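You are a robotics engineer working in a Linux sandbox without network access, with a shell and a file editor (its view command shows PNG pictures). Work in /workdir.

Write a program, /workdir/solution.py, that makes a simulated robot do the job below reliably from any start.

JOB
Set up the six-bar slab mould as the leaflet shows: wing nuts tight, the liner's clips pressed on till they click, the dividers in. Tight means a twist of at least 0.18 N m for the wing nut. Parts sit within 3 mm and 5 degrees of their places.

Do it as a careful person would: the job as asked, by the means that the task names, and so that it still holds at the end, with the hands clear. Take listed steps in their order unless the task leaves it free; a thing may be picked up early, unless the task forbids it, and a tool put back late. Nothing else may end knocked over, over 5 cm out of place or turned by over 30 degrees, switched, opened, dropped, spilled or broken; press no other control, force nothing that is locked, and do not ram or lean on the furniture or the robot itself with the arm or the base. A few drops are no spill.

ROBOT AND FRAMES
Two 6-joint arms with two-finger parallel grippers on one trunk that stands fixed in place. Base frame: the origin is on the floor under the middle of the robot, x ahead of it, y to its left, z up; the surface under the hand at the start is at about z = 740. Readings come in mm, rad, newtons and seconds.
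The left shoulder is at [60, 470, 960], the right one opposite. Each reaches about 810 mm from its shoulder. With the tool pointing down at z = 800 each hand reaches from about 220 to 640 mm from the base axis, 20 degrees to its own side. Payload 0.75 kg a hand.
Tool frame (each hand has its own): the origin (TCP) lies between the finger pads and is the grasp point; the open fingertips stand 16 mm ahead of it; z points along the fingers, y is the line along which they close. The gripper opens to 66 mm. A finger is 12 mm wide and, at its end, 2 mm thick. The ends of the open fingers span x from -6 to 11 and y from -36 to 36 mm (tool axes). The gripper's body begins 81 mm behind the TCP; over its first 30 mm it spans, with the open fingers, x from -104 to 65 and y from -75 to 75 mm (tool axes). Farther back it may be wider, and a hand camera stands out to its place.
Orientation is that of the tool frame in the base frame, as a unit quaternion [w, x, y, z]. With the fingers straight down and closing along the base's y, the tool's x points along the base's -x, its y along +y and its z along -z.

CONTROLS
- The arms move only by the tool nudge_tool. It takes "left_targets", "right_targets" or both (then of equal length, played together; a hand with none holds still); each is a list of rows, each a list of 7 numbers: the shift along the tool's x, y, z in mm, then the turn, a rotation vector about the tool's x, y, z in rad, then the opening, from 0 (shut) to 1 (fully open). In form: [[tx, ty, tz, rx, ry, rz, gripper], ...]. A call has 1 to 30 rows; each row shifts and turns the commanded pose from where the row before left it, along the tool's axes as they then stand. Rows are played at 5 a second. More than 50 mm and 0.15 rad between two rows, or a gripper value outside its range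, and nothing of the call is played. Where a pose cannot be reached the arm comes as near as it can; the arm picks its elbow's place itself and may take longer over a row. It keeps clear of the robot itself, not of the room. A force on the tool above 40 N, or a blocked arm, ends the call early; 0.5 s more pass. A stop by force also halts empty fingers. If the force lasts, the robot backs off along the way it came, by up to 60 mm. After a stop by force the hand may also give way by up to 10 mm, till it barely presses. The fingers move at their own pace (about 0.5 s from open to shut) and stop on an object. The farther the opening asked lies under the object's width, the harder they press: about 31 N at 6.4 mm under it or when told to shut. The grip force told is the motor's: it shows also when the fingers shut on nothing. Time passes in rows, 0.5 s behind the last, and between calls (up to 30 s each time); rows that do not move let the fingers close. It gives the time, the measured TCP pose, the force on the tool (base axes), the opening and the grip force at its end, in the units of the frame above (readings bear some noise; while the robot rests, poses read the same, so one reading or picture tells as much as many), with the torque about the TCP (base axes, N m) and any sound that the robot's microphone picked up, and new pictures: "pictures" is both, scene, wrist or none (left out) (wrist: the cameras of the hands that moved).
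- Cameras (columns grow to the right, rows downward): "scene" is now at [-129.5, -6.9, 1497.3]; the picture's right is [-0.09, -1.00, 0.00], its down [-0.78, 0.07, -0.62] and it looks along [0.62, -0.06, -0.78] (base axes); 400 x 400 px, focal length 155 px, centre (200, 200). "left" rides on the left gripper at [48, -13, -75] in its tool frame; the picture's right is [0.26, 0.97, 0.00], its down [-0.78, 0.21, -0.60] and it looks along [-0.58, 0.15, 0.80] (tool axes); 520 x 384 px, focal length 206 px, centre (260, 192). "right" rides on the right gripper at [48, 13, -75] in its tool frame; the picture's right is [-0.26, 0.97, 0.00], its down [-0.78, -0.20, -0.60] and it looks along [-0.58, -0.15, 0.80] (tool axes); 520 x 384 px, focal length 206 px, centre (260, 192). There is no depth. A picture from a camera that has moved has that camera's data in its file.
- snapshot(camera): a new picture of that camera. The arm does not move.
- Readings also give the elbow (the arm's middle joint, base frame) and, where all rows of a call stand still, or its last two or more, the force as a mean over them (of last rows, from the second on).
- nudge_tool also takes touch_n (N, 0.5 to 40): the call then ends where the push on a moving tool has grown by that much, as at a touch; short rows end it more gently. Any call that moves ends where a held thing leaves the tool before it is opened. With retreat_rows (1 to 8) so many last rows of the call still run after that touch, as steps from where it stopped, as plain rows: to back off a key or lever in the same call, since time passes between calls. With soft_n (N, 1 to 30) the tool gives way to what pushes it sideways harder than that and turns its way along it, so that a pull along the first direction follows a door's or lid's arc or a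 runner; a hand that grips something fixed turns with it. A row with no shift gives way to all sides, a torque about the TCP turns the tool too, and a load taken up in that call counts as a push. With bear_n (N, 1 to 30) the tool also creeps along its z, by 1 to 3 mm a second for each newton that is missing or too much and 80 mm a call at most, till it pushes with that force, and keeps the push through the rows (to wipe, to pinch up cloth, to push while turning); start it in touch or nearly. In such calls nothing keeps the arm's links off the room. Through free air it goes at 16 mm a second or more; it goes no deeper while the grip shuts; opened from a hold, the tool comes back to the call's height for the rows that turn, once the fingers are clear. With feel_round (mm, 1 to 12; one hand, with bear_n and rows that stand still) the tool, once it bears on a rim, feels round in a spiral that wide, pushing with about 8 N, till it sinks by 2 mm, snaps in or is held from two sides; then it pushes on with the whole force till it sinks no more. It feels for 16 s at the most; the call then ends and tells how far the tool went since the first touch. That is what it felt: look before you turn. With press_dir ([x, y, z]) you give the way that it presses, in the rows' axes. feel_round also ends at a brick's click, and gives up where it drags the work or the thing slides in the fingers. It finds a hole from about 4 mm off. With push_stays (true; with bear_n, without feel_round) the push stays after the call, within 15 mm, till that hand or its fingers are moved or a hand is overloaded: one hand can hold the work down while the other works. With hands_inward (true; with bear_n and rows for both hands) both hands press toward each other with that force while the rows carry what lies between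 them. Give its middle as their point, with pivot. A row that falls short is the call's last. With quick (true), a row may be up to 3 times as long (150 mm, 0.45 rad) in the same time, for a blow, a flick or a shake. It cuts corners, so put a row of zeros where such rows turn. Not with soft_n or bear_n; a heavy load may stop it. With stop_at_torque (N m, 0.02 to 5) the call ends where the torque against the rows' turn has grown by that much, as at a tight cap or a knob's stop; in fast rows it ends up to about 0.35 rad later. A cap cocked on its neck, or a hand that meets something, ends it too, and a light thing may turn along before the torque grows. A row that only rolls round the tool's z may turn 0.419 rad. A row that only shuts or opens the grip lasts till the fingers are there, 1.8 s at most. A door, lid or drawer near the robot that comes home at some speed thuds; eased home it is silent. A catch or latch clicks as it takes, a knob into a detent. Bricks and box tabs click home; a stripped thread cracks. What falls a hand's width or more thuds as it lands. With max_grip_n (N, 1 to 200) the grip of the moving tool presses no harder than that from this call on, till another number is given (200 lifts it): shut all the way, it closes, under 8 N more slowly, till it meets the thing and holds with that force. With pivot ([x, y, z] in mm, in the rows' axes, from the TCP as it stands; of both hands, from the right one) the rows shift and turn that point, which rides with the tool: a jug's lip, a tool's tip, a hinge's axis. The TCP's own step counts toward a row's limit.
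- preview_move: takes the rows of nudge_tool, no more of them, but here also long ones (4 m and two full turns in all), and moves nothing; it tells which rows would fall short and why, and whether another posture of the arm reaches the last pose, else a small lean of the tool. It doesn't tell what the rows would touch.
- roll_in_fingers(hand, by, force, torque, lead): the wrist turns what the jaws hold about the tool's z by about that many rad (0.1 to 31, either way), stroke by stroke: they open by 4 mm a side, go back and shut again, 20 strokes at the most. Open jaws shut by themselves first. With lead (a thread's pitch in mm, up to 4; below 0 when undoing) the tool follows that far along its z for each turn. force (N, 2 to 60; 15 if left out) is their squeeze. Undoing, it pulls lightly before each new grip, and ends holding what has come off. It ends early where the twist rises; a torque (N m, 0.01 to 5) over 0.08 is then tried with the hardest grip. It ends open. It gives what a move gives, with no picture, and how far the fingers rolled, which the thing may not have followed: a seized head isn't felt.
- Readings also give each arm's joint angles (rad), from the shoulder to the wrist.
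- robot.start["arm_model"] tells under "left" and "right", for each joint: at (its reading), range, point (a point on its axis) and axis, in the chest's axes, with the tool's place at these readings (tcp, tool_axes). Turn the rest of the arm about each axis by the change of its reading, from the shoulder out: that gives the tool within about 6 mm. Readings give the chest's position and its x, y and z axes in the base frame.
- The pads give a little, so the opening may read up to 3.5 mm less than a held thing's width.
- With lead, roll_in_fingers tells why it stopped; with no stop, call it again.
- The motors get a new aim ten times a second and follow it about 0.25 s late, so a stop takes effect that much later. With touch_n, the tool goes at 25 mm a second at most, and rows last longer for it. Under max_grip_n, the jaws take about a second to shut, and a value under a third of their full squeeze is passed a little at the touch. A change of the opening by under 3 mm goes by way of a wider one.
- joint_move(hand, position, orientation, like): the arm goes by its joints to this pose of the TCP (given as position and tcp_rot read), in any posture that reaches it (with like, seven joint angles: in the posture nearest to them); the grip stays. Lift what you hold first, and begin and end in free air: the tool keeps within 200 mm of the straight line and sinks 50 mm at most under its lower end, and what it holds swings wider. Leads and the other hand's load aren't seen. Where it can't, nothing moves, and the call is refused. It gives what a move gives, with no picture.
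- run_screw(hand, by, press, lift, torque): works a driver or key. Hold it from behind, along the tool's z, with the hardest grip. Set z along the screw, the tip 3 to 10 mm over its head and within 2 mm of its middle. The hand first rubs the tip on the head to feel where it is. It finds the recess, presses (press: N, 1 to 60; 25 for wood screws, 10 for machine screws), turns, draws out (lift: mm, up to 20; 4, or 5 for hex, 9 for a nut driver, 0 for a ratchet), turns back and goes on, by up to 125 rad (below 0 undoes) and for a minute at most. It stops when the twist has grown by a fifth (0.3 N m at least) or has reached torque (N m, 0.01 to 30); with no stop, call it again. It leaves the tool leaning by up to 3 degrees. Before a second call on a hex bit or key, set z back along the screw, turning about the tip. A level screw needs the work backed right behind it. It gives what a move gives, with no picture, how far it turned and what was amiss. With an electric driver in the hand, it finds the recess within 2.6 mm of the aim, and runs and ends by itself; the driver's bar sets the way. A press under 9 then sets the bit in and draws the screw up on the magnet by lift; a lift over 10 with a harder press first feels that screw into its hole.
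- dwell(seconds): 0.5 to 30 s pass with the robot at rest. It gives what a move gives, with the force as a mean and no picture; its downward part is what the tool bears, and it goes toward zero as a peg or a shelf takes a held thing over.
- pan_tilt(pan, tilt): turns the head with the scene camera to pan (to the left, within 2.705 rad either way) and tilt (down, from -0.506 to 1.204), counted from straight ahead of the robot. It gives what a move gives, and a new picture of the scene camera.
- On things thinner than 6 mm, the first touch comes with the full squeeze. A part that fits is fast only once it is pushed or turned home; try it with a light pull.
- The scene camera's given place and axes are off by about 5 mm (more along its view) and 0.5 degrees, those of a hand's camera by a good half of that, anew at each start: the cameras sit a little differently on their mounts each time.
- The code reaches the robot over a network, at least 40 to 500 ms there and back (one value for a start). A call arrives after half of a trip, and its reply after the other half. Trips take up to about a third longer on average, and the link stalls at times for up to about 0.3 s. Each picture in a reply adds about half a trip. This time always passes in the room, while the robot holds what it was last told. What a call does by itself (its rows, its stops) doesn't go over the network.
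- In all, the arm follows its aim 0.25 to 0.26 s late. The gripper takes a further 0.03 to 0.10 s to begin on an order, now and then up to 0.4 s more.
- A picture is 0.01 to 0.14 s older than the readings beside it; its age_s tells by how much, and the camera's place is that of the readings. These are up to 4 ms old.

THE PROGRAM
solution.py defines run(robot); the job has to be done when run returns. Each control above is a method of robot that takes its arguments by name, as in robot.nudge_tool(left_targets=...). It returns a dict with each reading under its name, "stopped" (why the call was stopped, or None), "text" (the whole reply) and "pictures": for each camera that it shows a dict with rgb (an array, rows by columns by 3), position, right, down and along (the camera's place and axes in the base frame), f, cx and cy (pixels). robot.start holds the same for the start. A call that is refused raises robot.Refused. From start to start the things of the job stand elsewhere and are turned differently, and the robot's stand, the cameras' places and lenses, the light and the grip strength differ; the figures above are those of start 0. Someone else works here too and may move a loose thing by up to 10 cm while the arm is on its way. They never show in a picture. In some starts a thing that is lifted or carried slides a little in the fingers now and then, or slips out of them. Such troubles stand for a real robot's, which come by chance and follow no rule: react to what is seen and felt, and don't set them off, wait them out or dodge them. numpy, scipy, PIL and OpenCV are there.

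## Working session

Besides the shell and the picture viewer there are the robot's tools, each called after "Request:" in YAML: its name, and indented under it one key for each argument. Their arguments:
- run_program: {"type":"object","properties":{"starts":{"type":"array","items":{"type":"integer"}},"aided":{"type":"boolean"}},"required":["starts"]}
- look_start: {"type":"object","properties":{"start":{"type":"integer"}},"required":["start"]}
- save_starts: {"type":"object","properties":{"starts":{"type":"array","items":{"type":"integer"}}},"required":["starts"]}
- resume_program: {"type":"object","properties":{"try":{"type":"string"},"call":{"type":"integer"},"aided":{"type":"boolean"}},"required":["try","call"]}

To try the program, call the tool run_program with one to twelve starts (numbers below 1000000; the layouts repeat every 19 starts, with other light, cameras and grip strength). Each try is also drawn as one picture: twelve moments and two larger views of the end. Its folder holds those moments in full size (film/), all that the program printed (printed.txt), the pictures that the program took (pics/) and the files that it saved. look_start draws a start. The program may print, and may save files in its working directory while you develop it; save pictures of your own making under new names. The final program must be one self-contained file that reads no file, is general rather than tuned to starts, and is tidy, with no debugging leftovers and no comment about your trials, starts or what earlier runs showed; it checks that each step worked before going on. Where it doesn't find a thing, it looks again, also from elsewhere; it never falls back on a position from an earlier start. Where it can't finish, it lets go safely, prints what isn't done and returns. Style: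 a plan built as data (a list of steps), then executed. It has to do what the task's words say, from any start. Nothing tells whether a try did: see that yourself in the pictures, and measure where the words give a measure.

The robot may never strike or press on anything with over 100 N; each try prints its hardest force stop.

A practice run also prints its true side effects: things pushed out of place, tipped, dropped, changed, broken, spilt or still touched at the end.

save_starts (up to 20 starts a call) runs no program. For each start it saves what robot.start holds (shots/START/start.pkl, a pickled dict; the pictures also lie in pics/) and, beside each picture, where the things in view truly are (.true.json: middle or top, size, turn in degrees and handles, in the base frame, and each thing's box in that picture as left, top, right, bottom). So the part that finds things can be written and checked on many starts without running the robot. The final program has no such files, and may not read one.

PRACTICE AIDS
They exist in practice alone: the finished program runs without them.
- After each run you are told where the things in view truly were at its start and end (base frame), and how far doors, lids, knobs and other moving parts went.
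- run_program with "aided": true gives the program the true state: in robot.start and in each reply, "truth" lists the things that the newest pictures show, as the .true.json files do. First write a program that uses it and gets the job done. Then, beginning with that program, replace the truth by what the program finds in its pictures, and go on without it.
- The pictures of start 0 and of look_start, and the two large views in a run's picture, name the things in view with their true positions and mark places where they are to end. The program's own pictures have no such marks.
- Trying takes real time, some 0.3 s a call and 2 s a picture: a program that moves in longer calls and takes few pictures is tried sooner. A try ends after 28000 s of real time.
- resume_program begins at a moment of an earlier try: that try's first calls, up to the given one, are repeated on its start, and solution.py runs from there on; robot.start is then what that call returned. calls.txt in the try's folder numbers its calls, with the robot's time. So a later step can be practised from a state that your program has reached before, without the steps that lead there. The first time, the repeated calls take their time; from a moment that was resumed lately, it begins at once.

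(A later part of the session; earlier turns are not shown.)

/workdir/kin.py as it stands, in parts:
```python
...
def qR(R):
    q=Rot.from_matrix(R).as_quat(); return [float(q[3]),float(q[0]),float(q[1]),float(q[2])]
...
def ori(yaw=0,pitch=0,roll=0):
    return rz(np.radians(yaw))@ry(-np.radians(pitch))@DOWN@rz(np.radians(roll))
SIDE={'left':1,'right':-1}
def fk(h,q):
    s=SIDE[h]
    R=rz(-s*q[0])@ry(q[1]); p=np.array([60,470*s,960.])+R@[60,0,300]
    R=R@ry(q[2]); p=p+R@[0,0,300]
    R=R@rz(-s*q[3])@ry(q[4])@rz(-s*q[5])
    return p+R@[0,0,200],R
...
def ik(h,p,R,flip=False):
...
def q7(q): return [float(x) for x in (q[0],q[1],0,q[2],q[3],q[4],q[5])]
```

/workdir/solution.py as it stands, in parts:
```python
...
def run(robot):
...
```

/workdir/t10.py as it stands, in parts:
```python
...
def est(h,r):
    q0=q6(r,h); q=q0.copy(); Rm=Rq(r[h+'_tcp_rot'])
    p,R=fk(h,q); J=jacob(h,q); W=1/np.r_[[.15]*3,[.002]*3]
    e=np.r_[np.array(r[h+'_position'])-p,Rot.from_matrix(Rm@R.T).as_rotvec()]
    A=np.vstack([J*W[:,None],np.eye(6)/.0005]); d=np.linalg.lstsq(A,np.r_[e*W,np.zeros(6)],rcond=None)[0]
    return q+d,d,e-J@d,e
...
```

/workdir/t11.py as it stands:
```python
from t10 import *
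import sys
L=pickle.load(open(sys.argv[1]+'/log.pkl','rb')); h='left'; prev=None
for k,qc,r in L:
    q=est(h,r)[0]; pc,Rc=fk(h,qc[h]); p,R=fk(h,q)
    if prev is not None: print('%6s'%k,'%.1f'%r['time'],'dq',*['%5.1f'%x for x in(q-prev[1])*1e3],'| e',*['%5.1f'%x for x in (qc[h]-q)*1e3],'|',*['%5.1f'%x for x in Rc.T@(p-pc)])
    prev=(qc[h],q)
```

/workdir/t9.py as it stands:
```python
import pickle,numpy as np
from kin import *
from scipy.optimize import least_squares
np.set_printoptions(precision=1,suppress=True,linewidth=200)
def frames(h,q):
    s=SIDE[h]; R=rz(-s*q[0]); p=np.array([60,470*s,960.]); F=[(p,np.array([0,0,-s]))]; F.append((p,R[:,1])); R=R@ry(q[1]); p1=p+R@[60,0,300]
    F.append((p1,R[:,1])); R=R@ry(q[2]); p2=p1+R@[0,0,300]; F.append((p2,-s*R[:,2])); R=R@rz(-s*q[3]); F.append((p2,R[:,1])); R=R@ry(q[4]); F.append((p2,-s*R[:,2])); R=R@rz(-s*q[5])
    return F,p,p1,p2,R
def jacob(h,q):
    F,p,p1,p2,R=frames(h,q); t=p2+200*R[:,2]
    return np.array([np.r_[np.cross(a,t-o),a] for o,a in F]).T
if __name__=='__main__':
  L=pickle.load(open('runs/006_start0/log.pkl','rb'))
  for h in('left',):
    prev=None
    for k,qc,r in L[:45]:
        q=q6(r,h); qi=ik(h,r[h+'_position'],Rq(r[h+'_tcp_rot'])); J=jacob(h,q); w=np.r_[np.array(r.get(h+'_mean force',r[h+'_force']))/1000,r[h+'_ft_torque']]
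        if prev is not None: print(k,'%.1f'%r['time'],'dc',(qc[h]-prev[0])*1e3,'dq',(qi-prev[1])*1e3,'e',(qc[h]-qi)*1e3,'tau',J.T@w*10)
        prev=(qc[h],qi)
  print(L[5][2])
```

```bash
cd /workdir; cat > t12.py <<'EOF'
from t10 import *
np.set_printoptions(precision=2)
G=Rot.create_group('O')
for run in('011_start0','008_start0'):
  L=pickle.load(open('runs/%s/log.pkl'%run,'rb'))
  if run[2]=='8': L=L[:55]
  for h in('left','right'):
    C=np.array([l[1][h] for l in L]); Q=np.array([est(h,l[2])[0] for l in L])
    RC=Rot.from_matrix([fk(h,c)[1] for c in C]); E=(Q-C)[:,3:]; dE=np.diff(E,axis=0); res=[]
    ks=np.linspace(2*np.pi/.03,2*np.pi/.0035,3000)
    def scan(name,x):
        x=np.unwrap(x); Z=np.diff(np.exp(1j*ks[:,None]*x[None]),axis=1); A=np.stack([Z.real,Z.imag],2)
        M=np.einsum('kni,knj->kij',A,A)+np.eye(2)*1e-3; b=np.einsum('kni,nj->kij',A,dE); ex=np.einsum('kij,kij->k',b,np.linalg.solve(M,b))/(dE**2).sum(); i=ex.argmax()
        res.append((round(float(ex[i]),2),name,round(float(2*np.pi/ks[i]),5)))
    for j in range(6): scan('q%d'%j,C[:,j])
    P=np.array([fk(h,c)[0] for c in C])/1000*5
    for j in range(3): scan('p%d/5'%j,P[:,j])
    for j in range(9): scan('m%d'%j,RC.as_matrix().reshape(-1,9)[:,j])
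    for gi,g in enumerate(G):
        X=RC*g; q=X.as_quat(); q*=np.sign(q@q[0])[:,None]
        for j in range(4): scan('quat%d.%d'%(gi,j),q[:,j])
        for j in range(3): scan('rv%d.%d'%(gi,j),X.as_rotvec()[:,j]); scan('eu%d.%d'%(gi,j),X.as_euler('xyz')[:,j])
    print(run,h,sorted(res)[::-1][:10])
EOF
time python3 t12.py 2>&1 | tail -12
```

```text
011_start0 left [(0.22, 'rv4.0', 0.02077), (0.21, 'rv3.1', 0.0163), (0.21, 'rv22.2', 0.01763), (0.21, 'rv14.1', 0.02549), (0.21, 'quat23.3', 0.00875), (0.21, 'quat22.2', 0.00875), (0.21, 'quat15.0', 0.00875), (0.21, 'quat14.1', 0.00875), (0.21, 'q5', 0.01789), (0.2, 'rv15.0', 0.02491)]
011_start0 right [(0.16, 'rv10.0', 0.02237), (0.15, 'rv9.2', 0.01742), (0.15, 'rv8.2', 0.01895), (0.15, 'rv4.1', 0.01655), (0.15, 'quat9.2', 0.0076), (0.15, 'quat7.3', 0.0076), (0.15, 'quat4.1', 0.0076), (0.15, 'quat10.0', 0.0076), (0.14, 'rv5.0', 0.01737), (0.14, 'rv2.0', 0.02233)]
008_start0 left [(0.2, 'rv23.1', 0.00722), (0.19, 'rv23.0', 0.00369), (0.19, 'rv19.0', 0.00391), (0.19, 'rv16.2', 0.00481), (0.19, 'rv1.0', 0.00562), (0.19, 'm5', 0.00422), (0.19, 'eu9.0', 0.005), (0.19, 'eu7.0', 0.005), (0.19, 'eu4.0', 0.005), (0.19, 'eu23.0', 0.005)]
008_start0 right [(0.22, 'rv17.2', 0.00372), (0.21, 'eu8.2', 0.0058), (0.21, 'eu6.2', 0.0058), (0.21, 'eu5.2', 0.0058), (0.21, 'eu21.2', 0.0058), (0.21, 'eu20.2', 0.0058), (0.21, 'eu16.2', 0.0058), (0.21, 'eu13.2', 0.0058), (0.21, 'eu11.2', 0.0058), (0.2, 'rv22.0', 0.01069)]
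real	0m14.646s
user	0m13.810s
sys	0m0.893s
```

```bash
cd /workdir; cat > solution.py <<'EOF'
import sys; sys.path.insert(0,'/workdir')
import numpy as np, pickle, time
from kin import *
def run(robot):
    log=[]; qc={}
    def rec(kind,r): log.append((kind,{h:q.copy() for h,q in qc.items()},{k:v for k,v in r.items() if k not in('pictures','truth')}))
    def jm(h):
        P,R=fk(h,qc[h]); return robot.joint_move(hand=h,position=list(P),orientation=qR(R),like=q7(qc[h]))
    def nud(d,n=1,z=0,**kw):
        a={}
        for h in qc:
            rows=[]
            for k in range(n):
                pa,Ra=fk(h,qc[h]+d*k/n); pb,Rb=fk(h,qc[h]+d*(k+1)/n)
                rows.append([*map(float,Ra.T@(pb-pa)),*map(float,Rot.from_matrix(Ra.T@Rb).as_rotvec()),1])
            qc[h]=qc[h]+d; a[h+'_targets']=rows+[[0,0,0,0,0,0,1]]*z
        return robot.nudge_tool(**a,**kw)
    for h in('left','right'):
        s=SIDE[h]; qc[h]=ik(h,np.array([520,200.*s,930]),ori(-30*s,25,60*s)); r=jm(h)
    rec('jm',r); I=np.eye(6); d=np.array([1,1,1,1,1,1])*.04
    for i in range(5): rec('B',nud(d,2,1)); rec('A',nud(-d,2,1))
    for i in range(3): rec('B4',nud(d,4,1)); rec('A4',nud(-d,4,1))
    for i in range(3): rec('B2',nud(d/2,2,1)); rec('B2',nud(d/2,2,1)); rec('A',nud(-d,2,1))
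    for i in range(4): rec('r+',nud(I[5]*.05,1,1)); rec('r-',nud(I[5]*-.05,1,1))
    r=robot.preview_move(left_targets=[[1,2,3,.01,.02,.03,1]]); print({k:v for k,v in r.items() if k not in('pictures','truth')})
    pickle.dump(log,open('log.pkl','wb'))
EOF
```

```text
(no output)
```

Request:
run_program:
  starts: [0]
  aided: true

```text
start 0: the program ran to its end; ended at 49 s after 36 calls; force stops 0; side effects: none; picture: runs/013_start0/film.png
truly, at the start (base frame, mm): long wall middle [482.0, 115.0, 780.0], turned 0.0 degrees; end wall middle [552.0, 230.0, 780.0], turned 0.0 degrees; long wall middle [603.0, 361.0, 771.0], turned 172.0 degrees; end wall middle [552.0, 290.0, 780.0], turned 0.0 degrees; small liner middle [584.0, -451.0, 780.0], turned -159.0 degrees; long divider middle [447.0, -380.0, 780.0], turned -90.0 degrees; short divider middle [402.0, -380.0, 780.0], turned -90.0 degrees; short divider middle [357.0, -380.0, 780.0], turned -90.0 degrees; wing nut middle [295.0, 356.0, 749.0], turned 29.0 degrees; wing nut middle [399.0, 381.0, 749.0], turned -94.0 degrees; wing nut middle [292.0, 166.0, 749.0], turned -96.0 degrees; liner clip middle [335.0, 257.0, 763.0], turned -168.0 degrees; liner clip middle [312.0, 72.0, 759.0], turned 20.0 degrees; liner clip middle [339.0, -275.0, 759.0], turned 85.0 degrees; liner clip middle [346.0, -212.0, 763.0], turned 142.0 degrees; slab mould board middle [482.0, -80.0, 755.0], turned -90.0 degrees
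truly, at the end (base frame, mm): long wall middle [482.0, 115.0, 780.0], turned 0.0 degrees; end wall middle [552.0, 230.0, 780.0], turned 0.0 degrees; long wall middle [603.0, 361.0, 771.0], turned 172.0 degrees; end wall middle [552.0, 290.0, 780.0], turned 0.0 degrees; small liner middle [584.0, -451.0, 780.0], turned -159.0 degrees; long divider middle [447.0, -380.0, 780.0], turned -90.0 degrees; short divider middle [402.0, -380.0, 780.0], turned -90.0 degrees; short divider middle [357.0, -380.0, 780.0], turned -90.0 degrees; wing nut middle [295.0, 356.0, 749.0], turned 29.0 degrees; wing nut middle [399.0, 381.0, 749.0], turned -94.0 degrees; wing nut middle [292.0, 166.0, 749.0], turned -96.0 degrees; liner clip middle [335.0, 257.0, 763.0], turned -168.0 degrees; liner clip middle [312.0, 72.0, 759.0], turned 20.0 degrees; liner clip middle [339.0, -275.0, 759.0], turned 85.0 degrees; liner clip middle [346.0, -212.0, 763.0], turned 142.0 degrees; mould base middle [522.0, -80.0, 791.0], turned -90.0 degrees
{'stopped': None, 'text': 'every row is in reach', 'every row is in reach': ''}
```

```bash
cd /workdir; python3 t11.py runs/013_start0 | cut -c1-98
```

```text
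     B 6.0 dq  31.4  41.7  34.7  33.2  43.9  34.0 | e   4.2  -9.3   2.4   6.5  -4.6   1.1 |   3.8 
     A 7.3 dq -30.8 -12.3 -22.6 -31.6 -38.4 -38.0 | e  -4.9 -36.9 -15.0  -1.9  -6.2  -0.9 |   6.2 
     B 8.7 dq  34.9  12.4  21.9  38.2  34.9  39.9 | e   0.2  -9.3   3.1  -0.2  -1.1  -0.8 |   0.7 
     A 10.0 dq -34.4 -21.3 -14.9 -40.0 -36.8 -39.9 | e  -5.4 -28.0 -22.0  -0.2  -4.3  -0.9 |   6.3
     B 11.3 dq  28.0  17.9  22.8  38.1  31.4  27.8 | e   6.6  -5.9  -4.9   1.8   4.3  11.3 |   4.5
     A 12.8 dq -35.2 -14.5 -33.9 -33.1 -21.5 -34.8 | e   1.8 -31.4 -10.9  -5.1 -14.1   6.0 |   8.0
     B 14.2 dq  37.3  20.0  27.8  30.2  33.9  39.8 | e   4.5 -11.4   1.2   4.7  -8.1   6.2 |   4.6
     A 15.4 dq -30.0 -20.9 -22.3 -32.2 -38.6 -29.0 | e  -5.5 -30.5 -16.5  -3.1  -9.5  -4.9 |   5.6
     B 16.8 dq  33.4  13.7  22.7  28.0  36.9  33.9 | e   1.2  -4.1   0.8   8.8  -6.4   1.2 |   2.6
     A 18.1 dq -32.2 -10.6 -30.2 -36.1 -30.3 -29.1 | e  -6.7 -33.5  -8.9   5.0 -16.1  -9.7 |   5.5
    B4 19.8 dq  28.9  18.8  32.1  43.4  25.2  28.1 | e   4.5 -12.3  -1.0   1.6  -1.3   2.2 |   4.1
    A4 21.5 dq -29.9 -18.9 -23.0 -43.2 -35.1 -31.9 | e  -5.7 -33.5 -18.1   4.8  -6.2  -5.9 |   6.9
    B4 23.2 dq  31.3  19.7  14.4  38.1  40.1  32.0 | e   3.0 -13.2   7.5   6.7  -6.3   2.1 |   2.8
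    A4 24.9 dq -32.1 -16.4 -18.0 -28.4 -40.2 -35.1 | e  -4.9 -36.8 -14.5  -4.9  -6.0  -2.9 |   5.7
    B4 26.6 dq  32.7  14.3  24.3  28.4  36.1  34.9 | e   2.4 -11.1   1.2   6.7  -2.1   2.2 |   3.3
    A4 28.3 dq -30.3 -19.7 -16.7 -33.1 -37.9 -28.0 | e  -7.3 -31.4 -22.1  -0.2  -4.2  -9.8 |   5.9
    B2 29.6 dq  12.2  -0.4  -0.6  13.8  18.8  12.1 | e   0.5 -11.1  -1.5   5.9  -2.9  -1.8 |   3.1
    B2 30.9 dq  17.8  19.5  14.0  29.3  21.1   9.1 | e   2.7 -10.6   4.5  -3.4  -4.1   9.1 |   1.6
     A 32.2 dq -30.3 -14.5 -20.3 -43.3 -38.0 -25.1 | e  -7.0 -36.1 -15.2  -0.1  -6.1  -5.8 |   5.4
    B2 33.5 dq  11.2  -0.1   1.4  17.2  15.3  14.1 | e   1.8 -16.0   3.4   2.6  -1.4   0.1 |   2.6
    B2 34.9 dq  18.9  13.2  24.0  17.7  19.6  17.8 | e   2.9  -9.2  -0.6   4.9  -0.9   2.2 |   3.3
     A 36.1 dq -26.1  -5.3 -33.1 -38.9 -34.9 -28.0 | e -11.0 -43.9  -7.5   3.8  -6.0  -9.8 |   3.4
    B2 37.5 dq   8.8  -1.7  14.4  16.1   7.2  15.1 | e   0.1 -22.2  -1.9   7.7   6.8  -4.9 |   3.7
    B2 38.9 dq  20.6   4.9  22.2  24.1  22.1  16.0 | e  -0.5  -7.2  -4.1   3.6   4.7  -0.9 |   1.7
     A 40.2 dq -31.2 -11.8 -27.6 -36.1 -34.7 -30.0 | e  -9.3 -35.4 -16.5  -0.3  -0.6 -10.9 |   4.0
    r+ 41.3 dq  -0.4  -0.8  -1.7  -5.1  -0.3  42.0 | e  -8.8 -34.6 -14.7   4.8  -0.2  -2.9 |   5.0
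    r- 42.4 dq   0.1  -1.3  -0.0  -0.1   1.7 -45.1 | e  -9.0 -33.3 -14.7   4.8  -2.0  -7.8 |   4.2
    r+ 43.5 dq  -0.0   0.1  -3.6   1.2   0.3  40.2 | e  -8.9 -33.4 -11.1   3.6  -2.3   2.0 |   4.0
    r- 44.6 dq  -0.1  -0.3  -0.4  -7.2   1.7 -31.2 | e  -8.8 -33.1 -10.7  10.9  -4.0 -16.8 |   4.3
    r+ 45.7 dq  -0.3  -0.3  -0.2   6.8  -3.9  35.0 | e  -8.6 -32.8 -10.5   4.0  -0.1  -1.8 |   3.8
    r- 46.8 dq  -0.0  -0.5  -0.8   0.1   4.3 -45.9 | e  -8.5 -32.3  -9.6   3.9  -4.4  -5.9 |   3.3
    r+ 47.9 dq  -0.3  -0.3  -0.1   2.0  -2.0  42.0 | e  -8.3 -32.0  -9.5   1.9  -2.3   2.1 |   3.5
    r- 49.0 dq  -0.5  -0.7  -0.1  -6.6   7.2 -36.9 | e  -7.8 -31.3  -9.4   8.5  -9.5 -10.9 |   4.5
```

```bash
cd /workdir
python3 - <<'EOF'
import json,glob,pickle,numpy as np,cv2
B={0:(482,-80),1:(532,-30),2:(482,20),3:(532,-30),4:(432,-30),7:(532,20),10:(532,20),12:(432,-30),14:(482,-30),16:(482,-30),15:(432,70),17:(482,-80)}
im=np.full((700,1300,3),255,np.uint8); f=lambda x,y:(int(650-y),int(400-x))
cv2.rectangle(im,f(-150,-425),f(150,425),(0,150,0)); cv2.rectangle(im,f(-55,-145),f(135,145),(0,100,150)); cv2.line(im,f(-204,-600),f(-204,600),(0,0,0))
col={'wing nut':(0,0,255),'liner clip':(0,0,0),'long wall':(0,120,200),'small liner':(200,100,0),'end wall':(0,200,200),'leaflet':(200,0,200)}
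for s in range(19):
    b=np.array(B.get(s,(482,20))); T={}
    for fn in glob.glob(f'shots/{s}/pics/*.true.json'):
        d=json.load(open(fn)); d=d if isinstance(d,list) else d.get('things',d)
        for t in d: T[t['name'],tuple(t['centre'])]=t
    n=[sum(k[0]==nm for k in T) for nm in col]; print(s,n,end='; ')
    for t in T.values():
        if t['name'] in col:
            c=np.array(t['centre'][:2])-b; sz=t['size']; a=np.radians(t['yaw']); R=np.array([[np.cos(a),-np.sin(a)],[np.sin(a),np.cos(a)]])
            P=[f(*(c+R@[u*sz[0]/2,v*sz[1]/2])) for u,v in((1,1),(1,-1),(-1,-1),(-1,1))]; cv2.polylines(im,[np.int32(P)],True,col[t['name']]); cv2.putText(im,str(s),f(*c),0,.3,col[t['name']])
cv2.imwrite('v/a.png',im)
EOF
```

```text
0 [3, 4, 2, 1, 2, 0]; 1 [4, 4, 2, 1, 2, 0]; 2 [4, 4, 2, 1, 2, 0]; 3 [3, 4, 2, 1, 2, 0]; 4 [4, 4, 2, 1, 2, 0]; 5 [4, 4, 2, 1, 2, 0]; 6 [4, 3, 2, 1, 2, 0]; 7 [3, 4, 2, 1, 2, 0]; 8 [3, 4, 2, 1, 2, 0]; 9 [3, 4, 2, 1, 2, 0]; 10 [3, 4, 2, 1, 2, 0]; 11 [3, 4, 2, 1, 2, 0]; 12 [4, 4, 2, 1, 2, 0]; 13 [4, 4, 2, 1, 2, 0]; 14 [3, 4, 2, 1, 2, 0]; 15 [3, 4, 2, 1, 2, 0]; 16 [4, 4, 2, 1, 2, 0]; 17 [4, 4, 2, 1, 2, 0]; 18 [3, 4, 2, 1, 2, 0]; 
```

View /workdir/v/a.png

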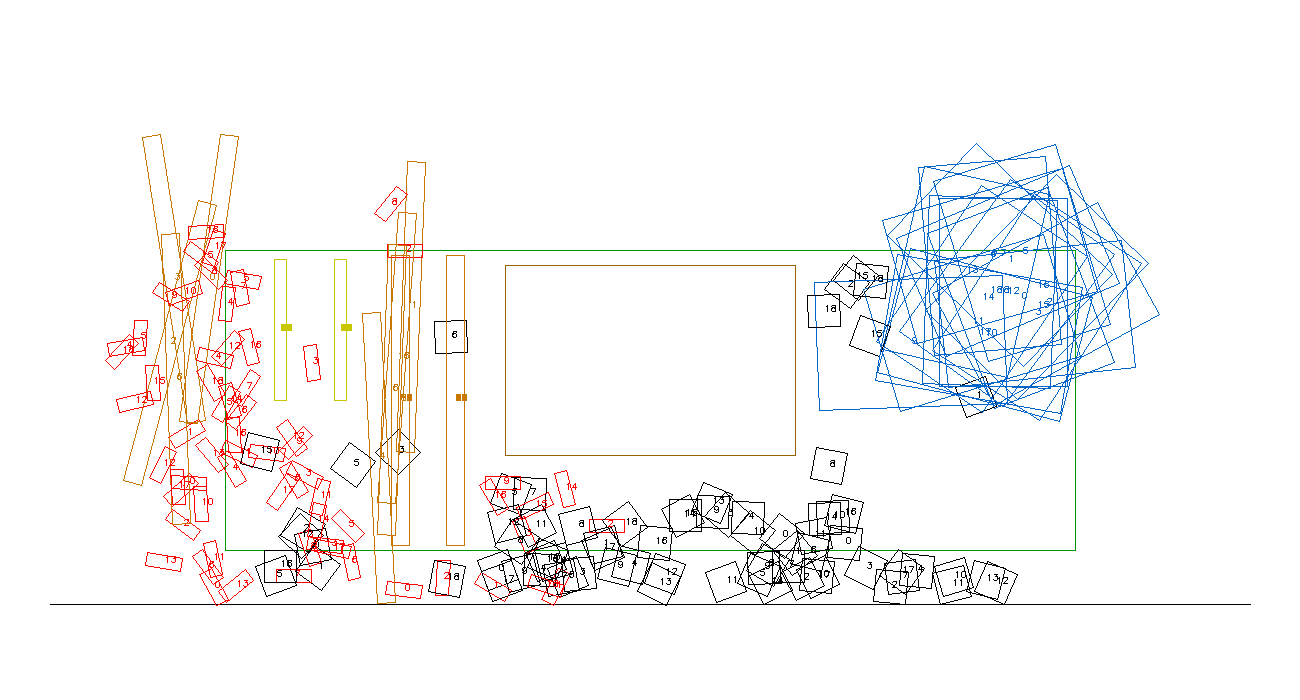

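```bash
cd /workdir; ls; wc -l *.py; ls runs
```

```text
__pycache__
cams.pkl
dims.pkl
dims.py
fit.py
geo.py
kin.py
mont.py
pics
runs
shots
solution.py
start0
t1.py
t10.py
t11.py
t12.py
t13.py
t2.pkl
t2.py
t3.py
t4.py
t5.py
t6.py
t7.py
t8.py
t9.py
v
   79 dims.py
   44 fit.py
   83 geo.py
   33 kin.py
   16 mont.py
   26 solution.py
   17 t1.py
   24 t10.py
    7 t11.py
   23 t12.py
   12 t13.py
   11 t2.py
   20 t3.py
   12 t4.py
   15 t5.py
   27 t6.py
   12 t7.py
   19 t8.py
   20 t9.py
  500 total
002_start1
003_start0
004_start0
005_start0
006_start0
006_start1
006_start2
007_start0
008_start0
009_start0
010_start0
011_start0
012_start0
013_start0
```

```bash
cd /workdir; cat kin.py geo.py fit.py
```

```text
import numpy as np
from scipy.spatial.transform import Rotation as Rot
def Rq(q): return Rot.from_quat([q[1],q[2],q[3],q[0]]).as_matrix()
def qR(R):
    q=Rot.from_matrix(R).as_quat(); return [float(q[3]),float(q[0]),float(q[1]),float(q[2])]
def rx(a): c,s=np.cos(a),np.sin(a); return np.array([[1,0,0],[0,c,-s],[0,s,c]])
def ry(a): c,s=np.cos(a),np.sin(a); return np.array([[c,0,s],[0,1,0],[-s,0,c]])
def rz(a): c,s=np.cos(a),np.sin(a); return np.array([[c,-s,0],[s,c,0],[0,0,1]])
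DOWN=np.diag([-1.,1,-1])
def ori(yaw=0,pitch=0,roll=0):
    return rz(np.radians(yaw))@ry(-np.radians(pitch))@DOWN@rz(np.radians(roll))
SIDE={'left':1,'right':-1}
def fk(h,q):
    s=SIDE[h]
    R=rz(-s*q[0])@ry(q[1]); p=np.array([60,470*s,960.])+R@[60,0,300]
    R=R@ry(q[2]); p=p+R@[0,0,300]
    R=R@rz(-s*q[3])@ry(q[4])@rz(-s*q[5])
    return p+R@[0,0,200],R
def q6(r,h): q=list(r[h+'_joint angles']); return np.array(q[:2]+q[3:])
LIM=np.array([[-3.054,3.054],[-1.815,1.2217],[0.035,3.106],[-3.054,3.054],[-1.8326,2.199],[-3.054,3.054]])
UP=np.hypot(60,300); BEND=np.arctan2(60,300)
def ik(h,p,R,flip=False):
    s=SIDE[h]; w=np.asarray(p,float)-200*R[:,2]-[60,470*s,960.]
    d=np.linalg.norm(w)
    if d>UP+300-0.01: return None
    yaw=np.arctan2(w[1],w[0]); el=np.arctan2(np.hypot(w[0],w[1]),w[2])
    a=np.arccos((UP**2+d*d-300**2)/(2*UP*d)); b=np.pi-np.arccos((UP**2+300**2-d*d)/(2*UP*300))
    q1=el-a-BEND; q2=b+BEND
    M=(rz(yaw)@ry(q1+q2)).T@R
    q4=np.arccos(np.clip(M[2,2],-1,1)); a3=np.arctan2(M[1,2],M[0,2]); a5=np.arctan2(M[2,1],-M[2,0])
    if flip: q4=-q4; a3-=np.pi*np.sign(a3); a5-=np.pi*np.sign(a5)
    return np.array([-s*yaw,q1,q2,-s*a3,q4,-s*a5])
def q7(q): return [float(x) for x in (q[0],q[1],0,q[2],q[3],q[4],q[5])]
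import numpy as np, cv2
from scipy.spatial import ConvexHull
from scipy.spatial.transform import Rotation as Rot
from kin import *
def pose(R=None,t=(0,0,0)):
    T=np.eye(4)
    if R is not None: T[:3,:3]=R
    T[:3,3]=t; return T
def inv(T): return pose(T[:3,:3].T,-T[:3,:3].T@T[:3,3])
def app(T,P): return np.asarray(P,float)@T[:3,:3].T+T[:3,3]
def expm(d): return pose(Rot.from_rotvec(d[3:]).as_matrix(),d[:3])
def logm(T): return np.r_[T[:3,3],Rot.from_matrix(T[:3,:3]).as_rotvec()]
class Solid:
    def __init__(s,pts,mat):
        pts=np.asarray(pts,float); H=ConvexHull(pts); s.mat=mat
        _,i=np.unique(np.round(H.equations,4),axis=0,return_index=True); s.planes=H.equations[i]
        s.v=pts[H.vertices]; on=(np.abs(s.v@s.planes[:,:3].T+s.planes[:,3])<1e-3).astype(int)
        a,b=np.nonzero(np.triu(on@on.T>=2,1)); s.edges=np.stack([s.v[a],s.v[b]],1); s.pts=pts; s.ei=np.c_[H.vertices[a],H.vertices[b]]
        s.c=(s.v.min(0)+s.v.max(0))/2; s.r=np.linalg.norm(s.v-s.c,axis=1).max()
def box(x0,x1,y0,y1,z0,z1,mat): return Solid([(x,y,z) for x in(x0,x1) for y in(y0,y1) for z in(z0,z1)],mat)
def cyl(x,y,r,z0,z1,mat,n=16):
    a=np.arange(n)*2*np.pi/n
    return Solid([(x+r*np.cos(t),y+r*np.sin(t),z) for t in a for z in(z0,z1)],mat)
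class Shape:
    def __init__(s,solids,step=1.0):
        s.solids=solids; P=[];D=[];I=[];L=[];off=0
        for k,so in enumerate(solids):
            for (a,b),ei in zip(so.edges,so.ei):
                l=np.linalg.norm(b-a); n=max(1,int(round(l/step)))
                if l<0.3: continue
                P.append(a+(b-a)*((np.arange(n)+.5)/n)[:,None]); D.append(np.tile((b-a)/n,(n,1))); I.append(np.full(n,k)); L.append(np.c_[np.tile(ei+off,(n,1)),(np.arange(n)+.5)/n])
            off+=len(so.pts)
        s.P=np.vstack(P); s.D=np.vstack(D); s.I=np.concatenate(I); s.L=np.vstack(L); s.pts=np.vstack([so.pts for so in solids])
class Body:
    def __init__(s,name,shape,T): s.name=name; s.shape=shape; s.T=T
def campose(p): 
    R=np.stack([p['right'],p['down'],p['along']],1); U,_,V=np.linalg.svd(R); return pose(U@V,p['position'])
def cast(C,dirs,bodies):
    """dirs in camera frame with z=1. returns depth, body, solid, world normal"""
    n=len(dirs); dep=np.full(n,np.inf); bi=np.full(n,-1); si=np.full(n,-1); nor=np.zeros((n,3))
    un=dirs/np.linalg.norm(dirs,axis=1)[:,None]
    for k,b in enumerate(bodies):
        M=inv(b.T)@C; o=M[:3,3]; d=dirs@M[:3,:3].T; u=un@M[:3,:3].T
        for j,so in enumerate(b.shape.solids):
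            v=so.c-o; vv=v@v
            idx=np.nonzero(u@v>np.sqrt(vv-so.r**2))[0] if vv>so.r**2 else np.arange(n)
            if not len(idx): continue
            den=d[idx]@so.planes[:,:3].T; num=-(so.planes[:,:3]@o+so.planes[:,3])
            t=num/np.where(np.abs(den)<1e-12,1e-12,den)
            te=np.where(den<0,t,-np.inf); f=te.argmax(1); t0=te[np.arange(len(idx)),f]; t1=np.where(den>=0,t,np.inf).min(1)
            ok=(t0<t1)&(t0>1)&(t0<dep[idx]); i=idx[ok]
            dep[i]=t0[ok]; bi[i]=k; si[i]=j; nor[i]=so.planes[f[ok],:3]@b.T[:3,:3].T
    return dep,bi,si,nor
def proj(K,X): return X[...,:2]/X[...,2:]*K[0]+K[1:]
def rays(K,u): return np.c_[(u-K[1:])/K[0],np.ones(len(u))]
def intr(p): return np.array([p['f'],p['cx']-.5,p['cy']-.5])
def samples(C,K,size,bodies,which=None,gap=3.0):
    out=[]
    for k,b in enumerate(bodies):
        if which is not None and b not in which: continue
        M=inv(C)@b.T; X=app(M,b.shape.P); i=np.nonzero(X[:,2]>15)[0]; X=X[i]
        u=proj(K,X); ok=(u>2).all(1)&(u<np.array(size)-3).all(1); i=i[ok];X=X[ok];u=u[ok]
        t=proj(K,X+b.shape.D[i]@M[:3,:3].T*.1)-u; l=np.linalg.norm(t,axis=1)+1e-9
        keep=np.diff(np.floor(np.cumsum(l*10)/gap+.5),prepend=0)>0
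        nn=np.c_[-t[:,1],t[:,0]]/l[:,None]
        out.append(np.c_[np.full(len(i),k),b.shape.I[i],b.shape.P[i],u,nn,X[:,2],i][keep])
    S=np.vstack(out); n=len(S); u=S[:,5:7]; nn=S[:,7:9]
    dep,bi,si,nor=cast(C,rays(K,np.vstack([u+nn*.05,u-nn*.05])),bodies)
    z=S[:,9]; tol=0.4+z*0.004
    da,db=dep[:n],dep[n:]
    front=(np.minimum(da,db)>z-tol)&((bi[:n]==S[:,0])|(bi[n:]==S[:,0]))&((np.abs(da-z)<tol*4)|(np.abs(db-z)<tol*4))
    mats=np.array([bodies[b].shape.solids[s].mat if b>=0 else 'none' for b,s in zip(bi,si)])
    with np.errstate(invalid='ignore'):
        diff=(mats[:n]!=mats[n:])|((nor[:n]*nor[n:]).sum(1)<0.8)|(np.abs(da-db)>tol*4)
    ok=front&diff
    return dict(idx=S[ok,10].astype(int),body=S[ok,0].astype(int),solid=S[ok,1].astype(int),P=S[ok,2:5],u=u[ok],n=nn[ok],z=z[ok],matA=mats[:n][ok],matB=mats[n:][ok],norA=nor[:n][ok],norB=nor[n:][ok])
def overlay(p,C,bodies,scale=3,crop=None,col=(255,0,255),gap=1.5):
    im=cv2.resize(p['rgb'][:,:,::-1],None,fx=scale,fy=scale,interpolation=cv2.INTER_CUBIC)
    S=samples(C,intr(p),p['rgb'].shape[1::-1],bodies,gap=gap)
    for u in S['u']: cv2.circle(im,tuple(int(v) for v in ((u+.5)*scale-.5)*16),int(16*0.7),col,-1,cv2.LINE_AA,4)
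    if im.shape[1]!=im.shape[0]: im=im[::-1,::-1]
    if crop: x0,y0,x1,y1=crop; im=im[int(y0*scale):int(y1*scale),int(x0*scale):int(x1*scale)]
    return im.copy()
from geo import *
from scipy.ndimage import map_coordinates
PAL={'green':((125,150,120),(50,40,25)),'table':((112,112,114),(50,50,50)),'base':((250,230,180),(70,50,25)),'wood':((215,165,115),(155,105,50)),
 'batten':((235,185,130),(110,75,35)),'white':((235,235,230),(165,165,155)),'blue':((90,150,230),(35,75,140)),'steel':((120,120,120),(110,100,85)),
 'hole':((40,25,10),(40,25,10)),'black':((55,55,55),(20,20,20)),'finger':((25,25,22),(25,25,22)),'none':((100,95,90),(100,95,90)),'paper':((210,205,190),(210,205,190))}
def feat(c):
    l=np.log(np.asarray(c,np.float32)+12); return np.stack([l.mean(-1),2.5*(l[...,0]-l[...,1]),2.5*(l[...,2]-l[...,1])],-1)
def colour(m,nz):
    c=np.array([PAL[k] for k in m],float); w=np.clip(nz,0,1)[:,None]; return c[:,0]*w+c[:,1]*(1-w)
def fingermask(p):
    im=p['rgb']
    if im.shape[0]==im.shape[1]: d=(im.max(2)<50).astype(np.uint8); return cv2.dilate(d,np.ones((3,3)))>0
    d=cv2.morphologyEx((cv2.blur(im,(3,3)).max(2)<62).astype(np.uint8),cv2.MORPH_OPEN,np.ones((5,5)))
    n,l,st,_=cv2.connectedComponentsWithStats(d); m=np.isin(l,[i for i in range(1,n) if st[i,4]>8000])
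    return cv2.dilate(m.astype(np.uint8),np.ones((7,7)))>0
def grab(F,u): return cv2.remap(F,u[...,0].astype(np.float32),u[...,1].astype(np.float32),cv2.INTER_LINEAR,borderMode=cv2.BORDER_REPLICATE)
def match(p,S,R,mask):
    if 'F' not in p: p['I']=cv2.GaussianBlur(p['rgb'].astype(np.float32),(0,0),0.6); p['F']=feat(p['I'])
    s=np.arange(-R-3,R+3.01,0.5); U=S['u'][:,None]+S['n'][:,None]*s[:,None]; t=S['n'][:,None,::-1]*[1,-1]
    pf=sum(grab(p['F'],U+k*t) for k in(-1.2,0,1.2))/3; pi=sum(grab(p['I'],U+k*t) for k in(-1.2,0,1.2))/3
    A=feat(colour(S['matA'],S['norA'][:,2])); B=feat(colour(S['matB'],S['norB'][:,2])); D=A-B; dn=np.linalg.norm(D,axis=1); D=D/(dn[:,None]+1e-6)
    g=pf[:,8:-4]-pf[:,4:-8]; gi=np.linalg.norm(pi[:,7:-5]-pi[:,5:-7],axis=2); s=s[6:-6]
    gn=np.linalg.norm(g,axis=2); cos=(g*D[:,None]).sum(2)/(gn+1e-6)
    cos=np.where((dn<0.25)[:,None]|np.isin(S['matA'],('steel','none'))[:,None]|np.isin(S['matB'],('steel','none'))[:,None],0.8,cos)
    ca=np.linalg.norm(pf[:,11:-1,1:]-A[:,None,1:],axis=2); cb=np.linalg.norm(pf[:,1:-11,1:]-B[:,None,1:],axis=2)
    sc=np.clip((cos-0.3)/0.5,0,1)*gn**2/(gn**2+0.15**2)*(0.15+0.85*np.exp(-ca**2/0.5))*(0.15+0.85*np.exp(-cb**2/0.5))
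    pk=np.zeros_like(sc,bool); pk[:,1:-1]=(gi[:,1:-1]>gi[:,:-2])&(gi[:,1:-1]>=gi[:,2:])
    off=np.zeros_like(gi); off[:,1:-1]=0.25*(gi[:,:-2]-gi[:,2:])/np.minimum(gi[:,:-2]-2*gi[:,1:-1]+gi[:,2:],-1e-6)
    m=grab(mask.astype(np.float32),U[:,6:-6])>0.1
    return s+np.clip(off,-.25,.25),sc*pk*~m,m[:,len(s)//2]
def jac(K,X,n):
    a=n*K[0]/X[:,2:]; return np.c_[a,-(a*X[:,:2]).sum(1)/X[:,2]]
def localise(p,C,bodies,sched=((20,(12,9,7,5)),(10,(4,3,2,1.5)),(3,(1,.7,.5,.5))),prior=(5,0.06)):
    K=intr(p); size=p['rgb'].shape[1::-1]; mask=fingermask(p); C0=C.copy(); W=np.diag([prior[0]**-2]*3+[prior[1]**-2]*3)
    for R,sig in sched:
        S=samples(C,K,size,bodies); s,sc,hid=match(p,S,R,mask)
        Xw=np.array([app(bodies[b].T,P) for b,P in zip(S['body'],S['P'])])
        for sg in np.repeat(sig,2):
            X=app(inv(C),Xw); cur=((proj(K,X)-S['u'])*S['n']).sum(1)
            d=s-cur[:,None]; w=sc*np.exp(-d*d/(2*sg*sg)); ws=w.sum(1); r=(w*d).sum(1)/(ws+1e-9); wt=ws/(ws+0.15)
            a=jac(K,X,S['n']); J=-np.c_[a,np.cross(X,a)]; wt=wt/(sg*sg*10)
            H=J.T@(J*wt[:,None])+W; dx=np.linalg.solve(H,J.T@(wt*r)-W@logm(inv(C0)@C)); C=C@expm(dx)
    S['r']=r; S['w']=ws; S['hid']=hid; S['obs']=S['u']+S['n']*(cur+r)[:,None]
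    return C,H,S
```

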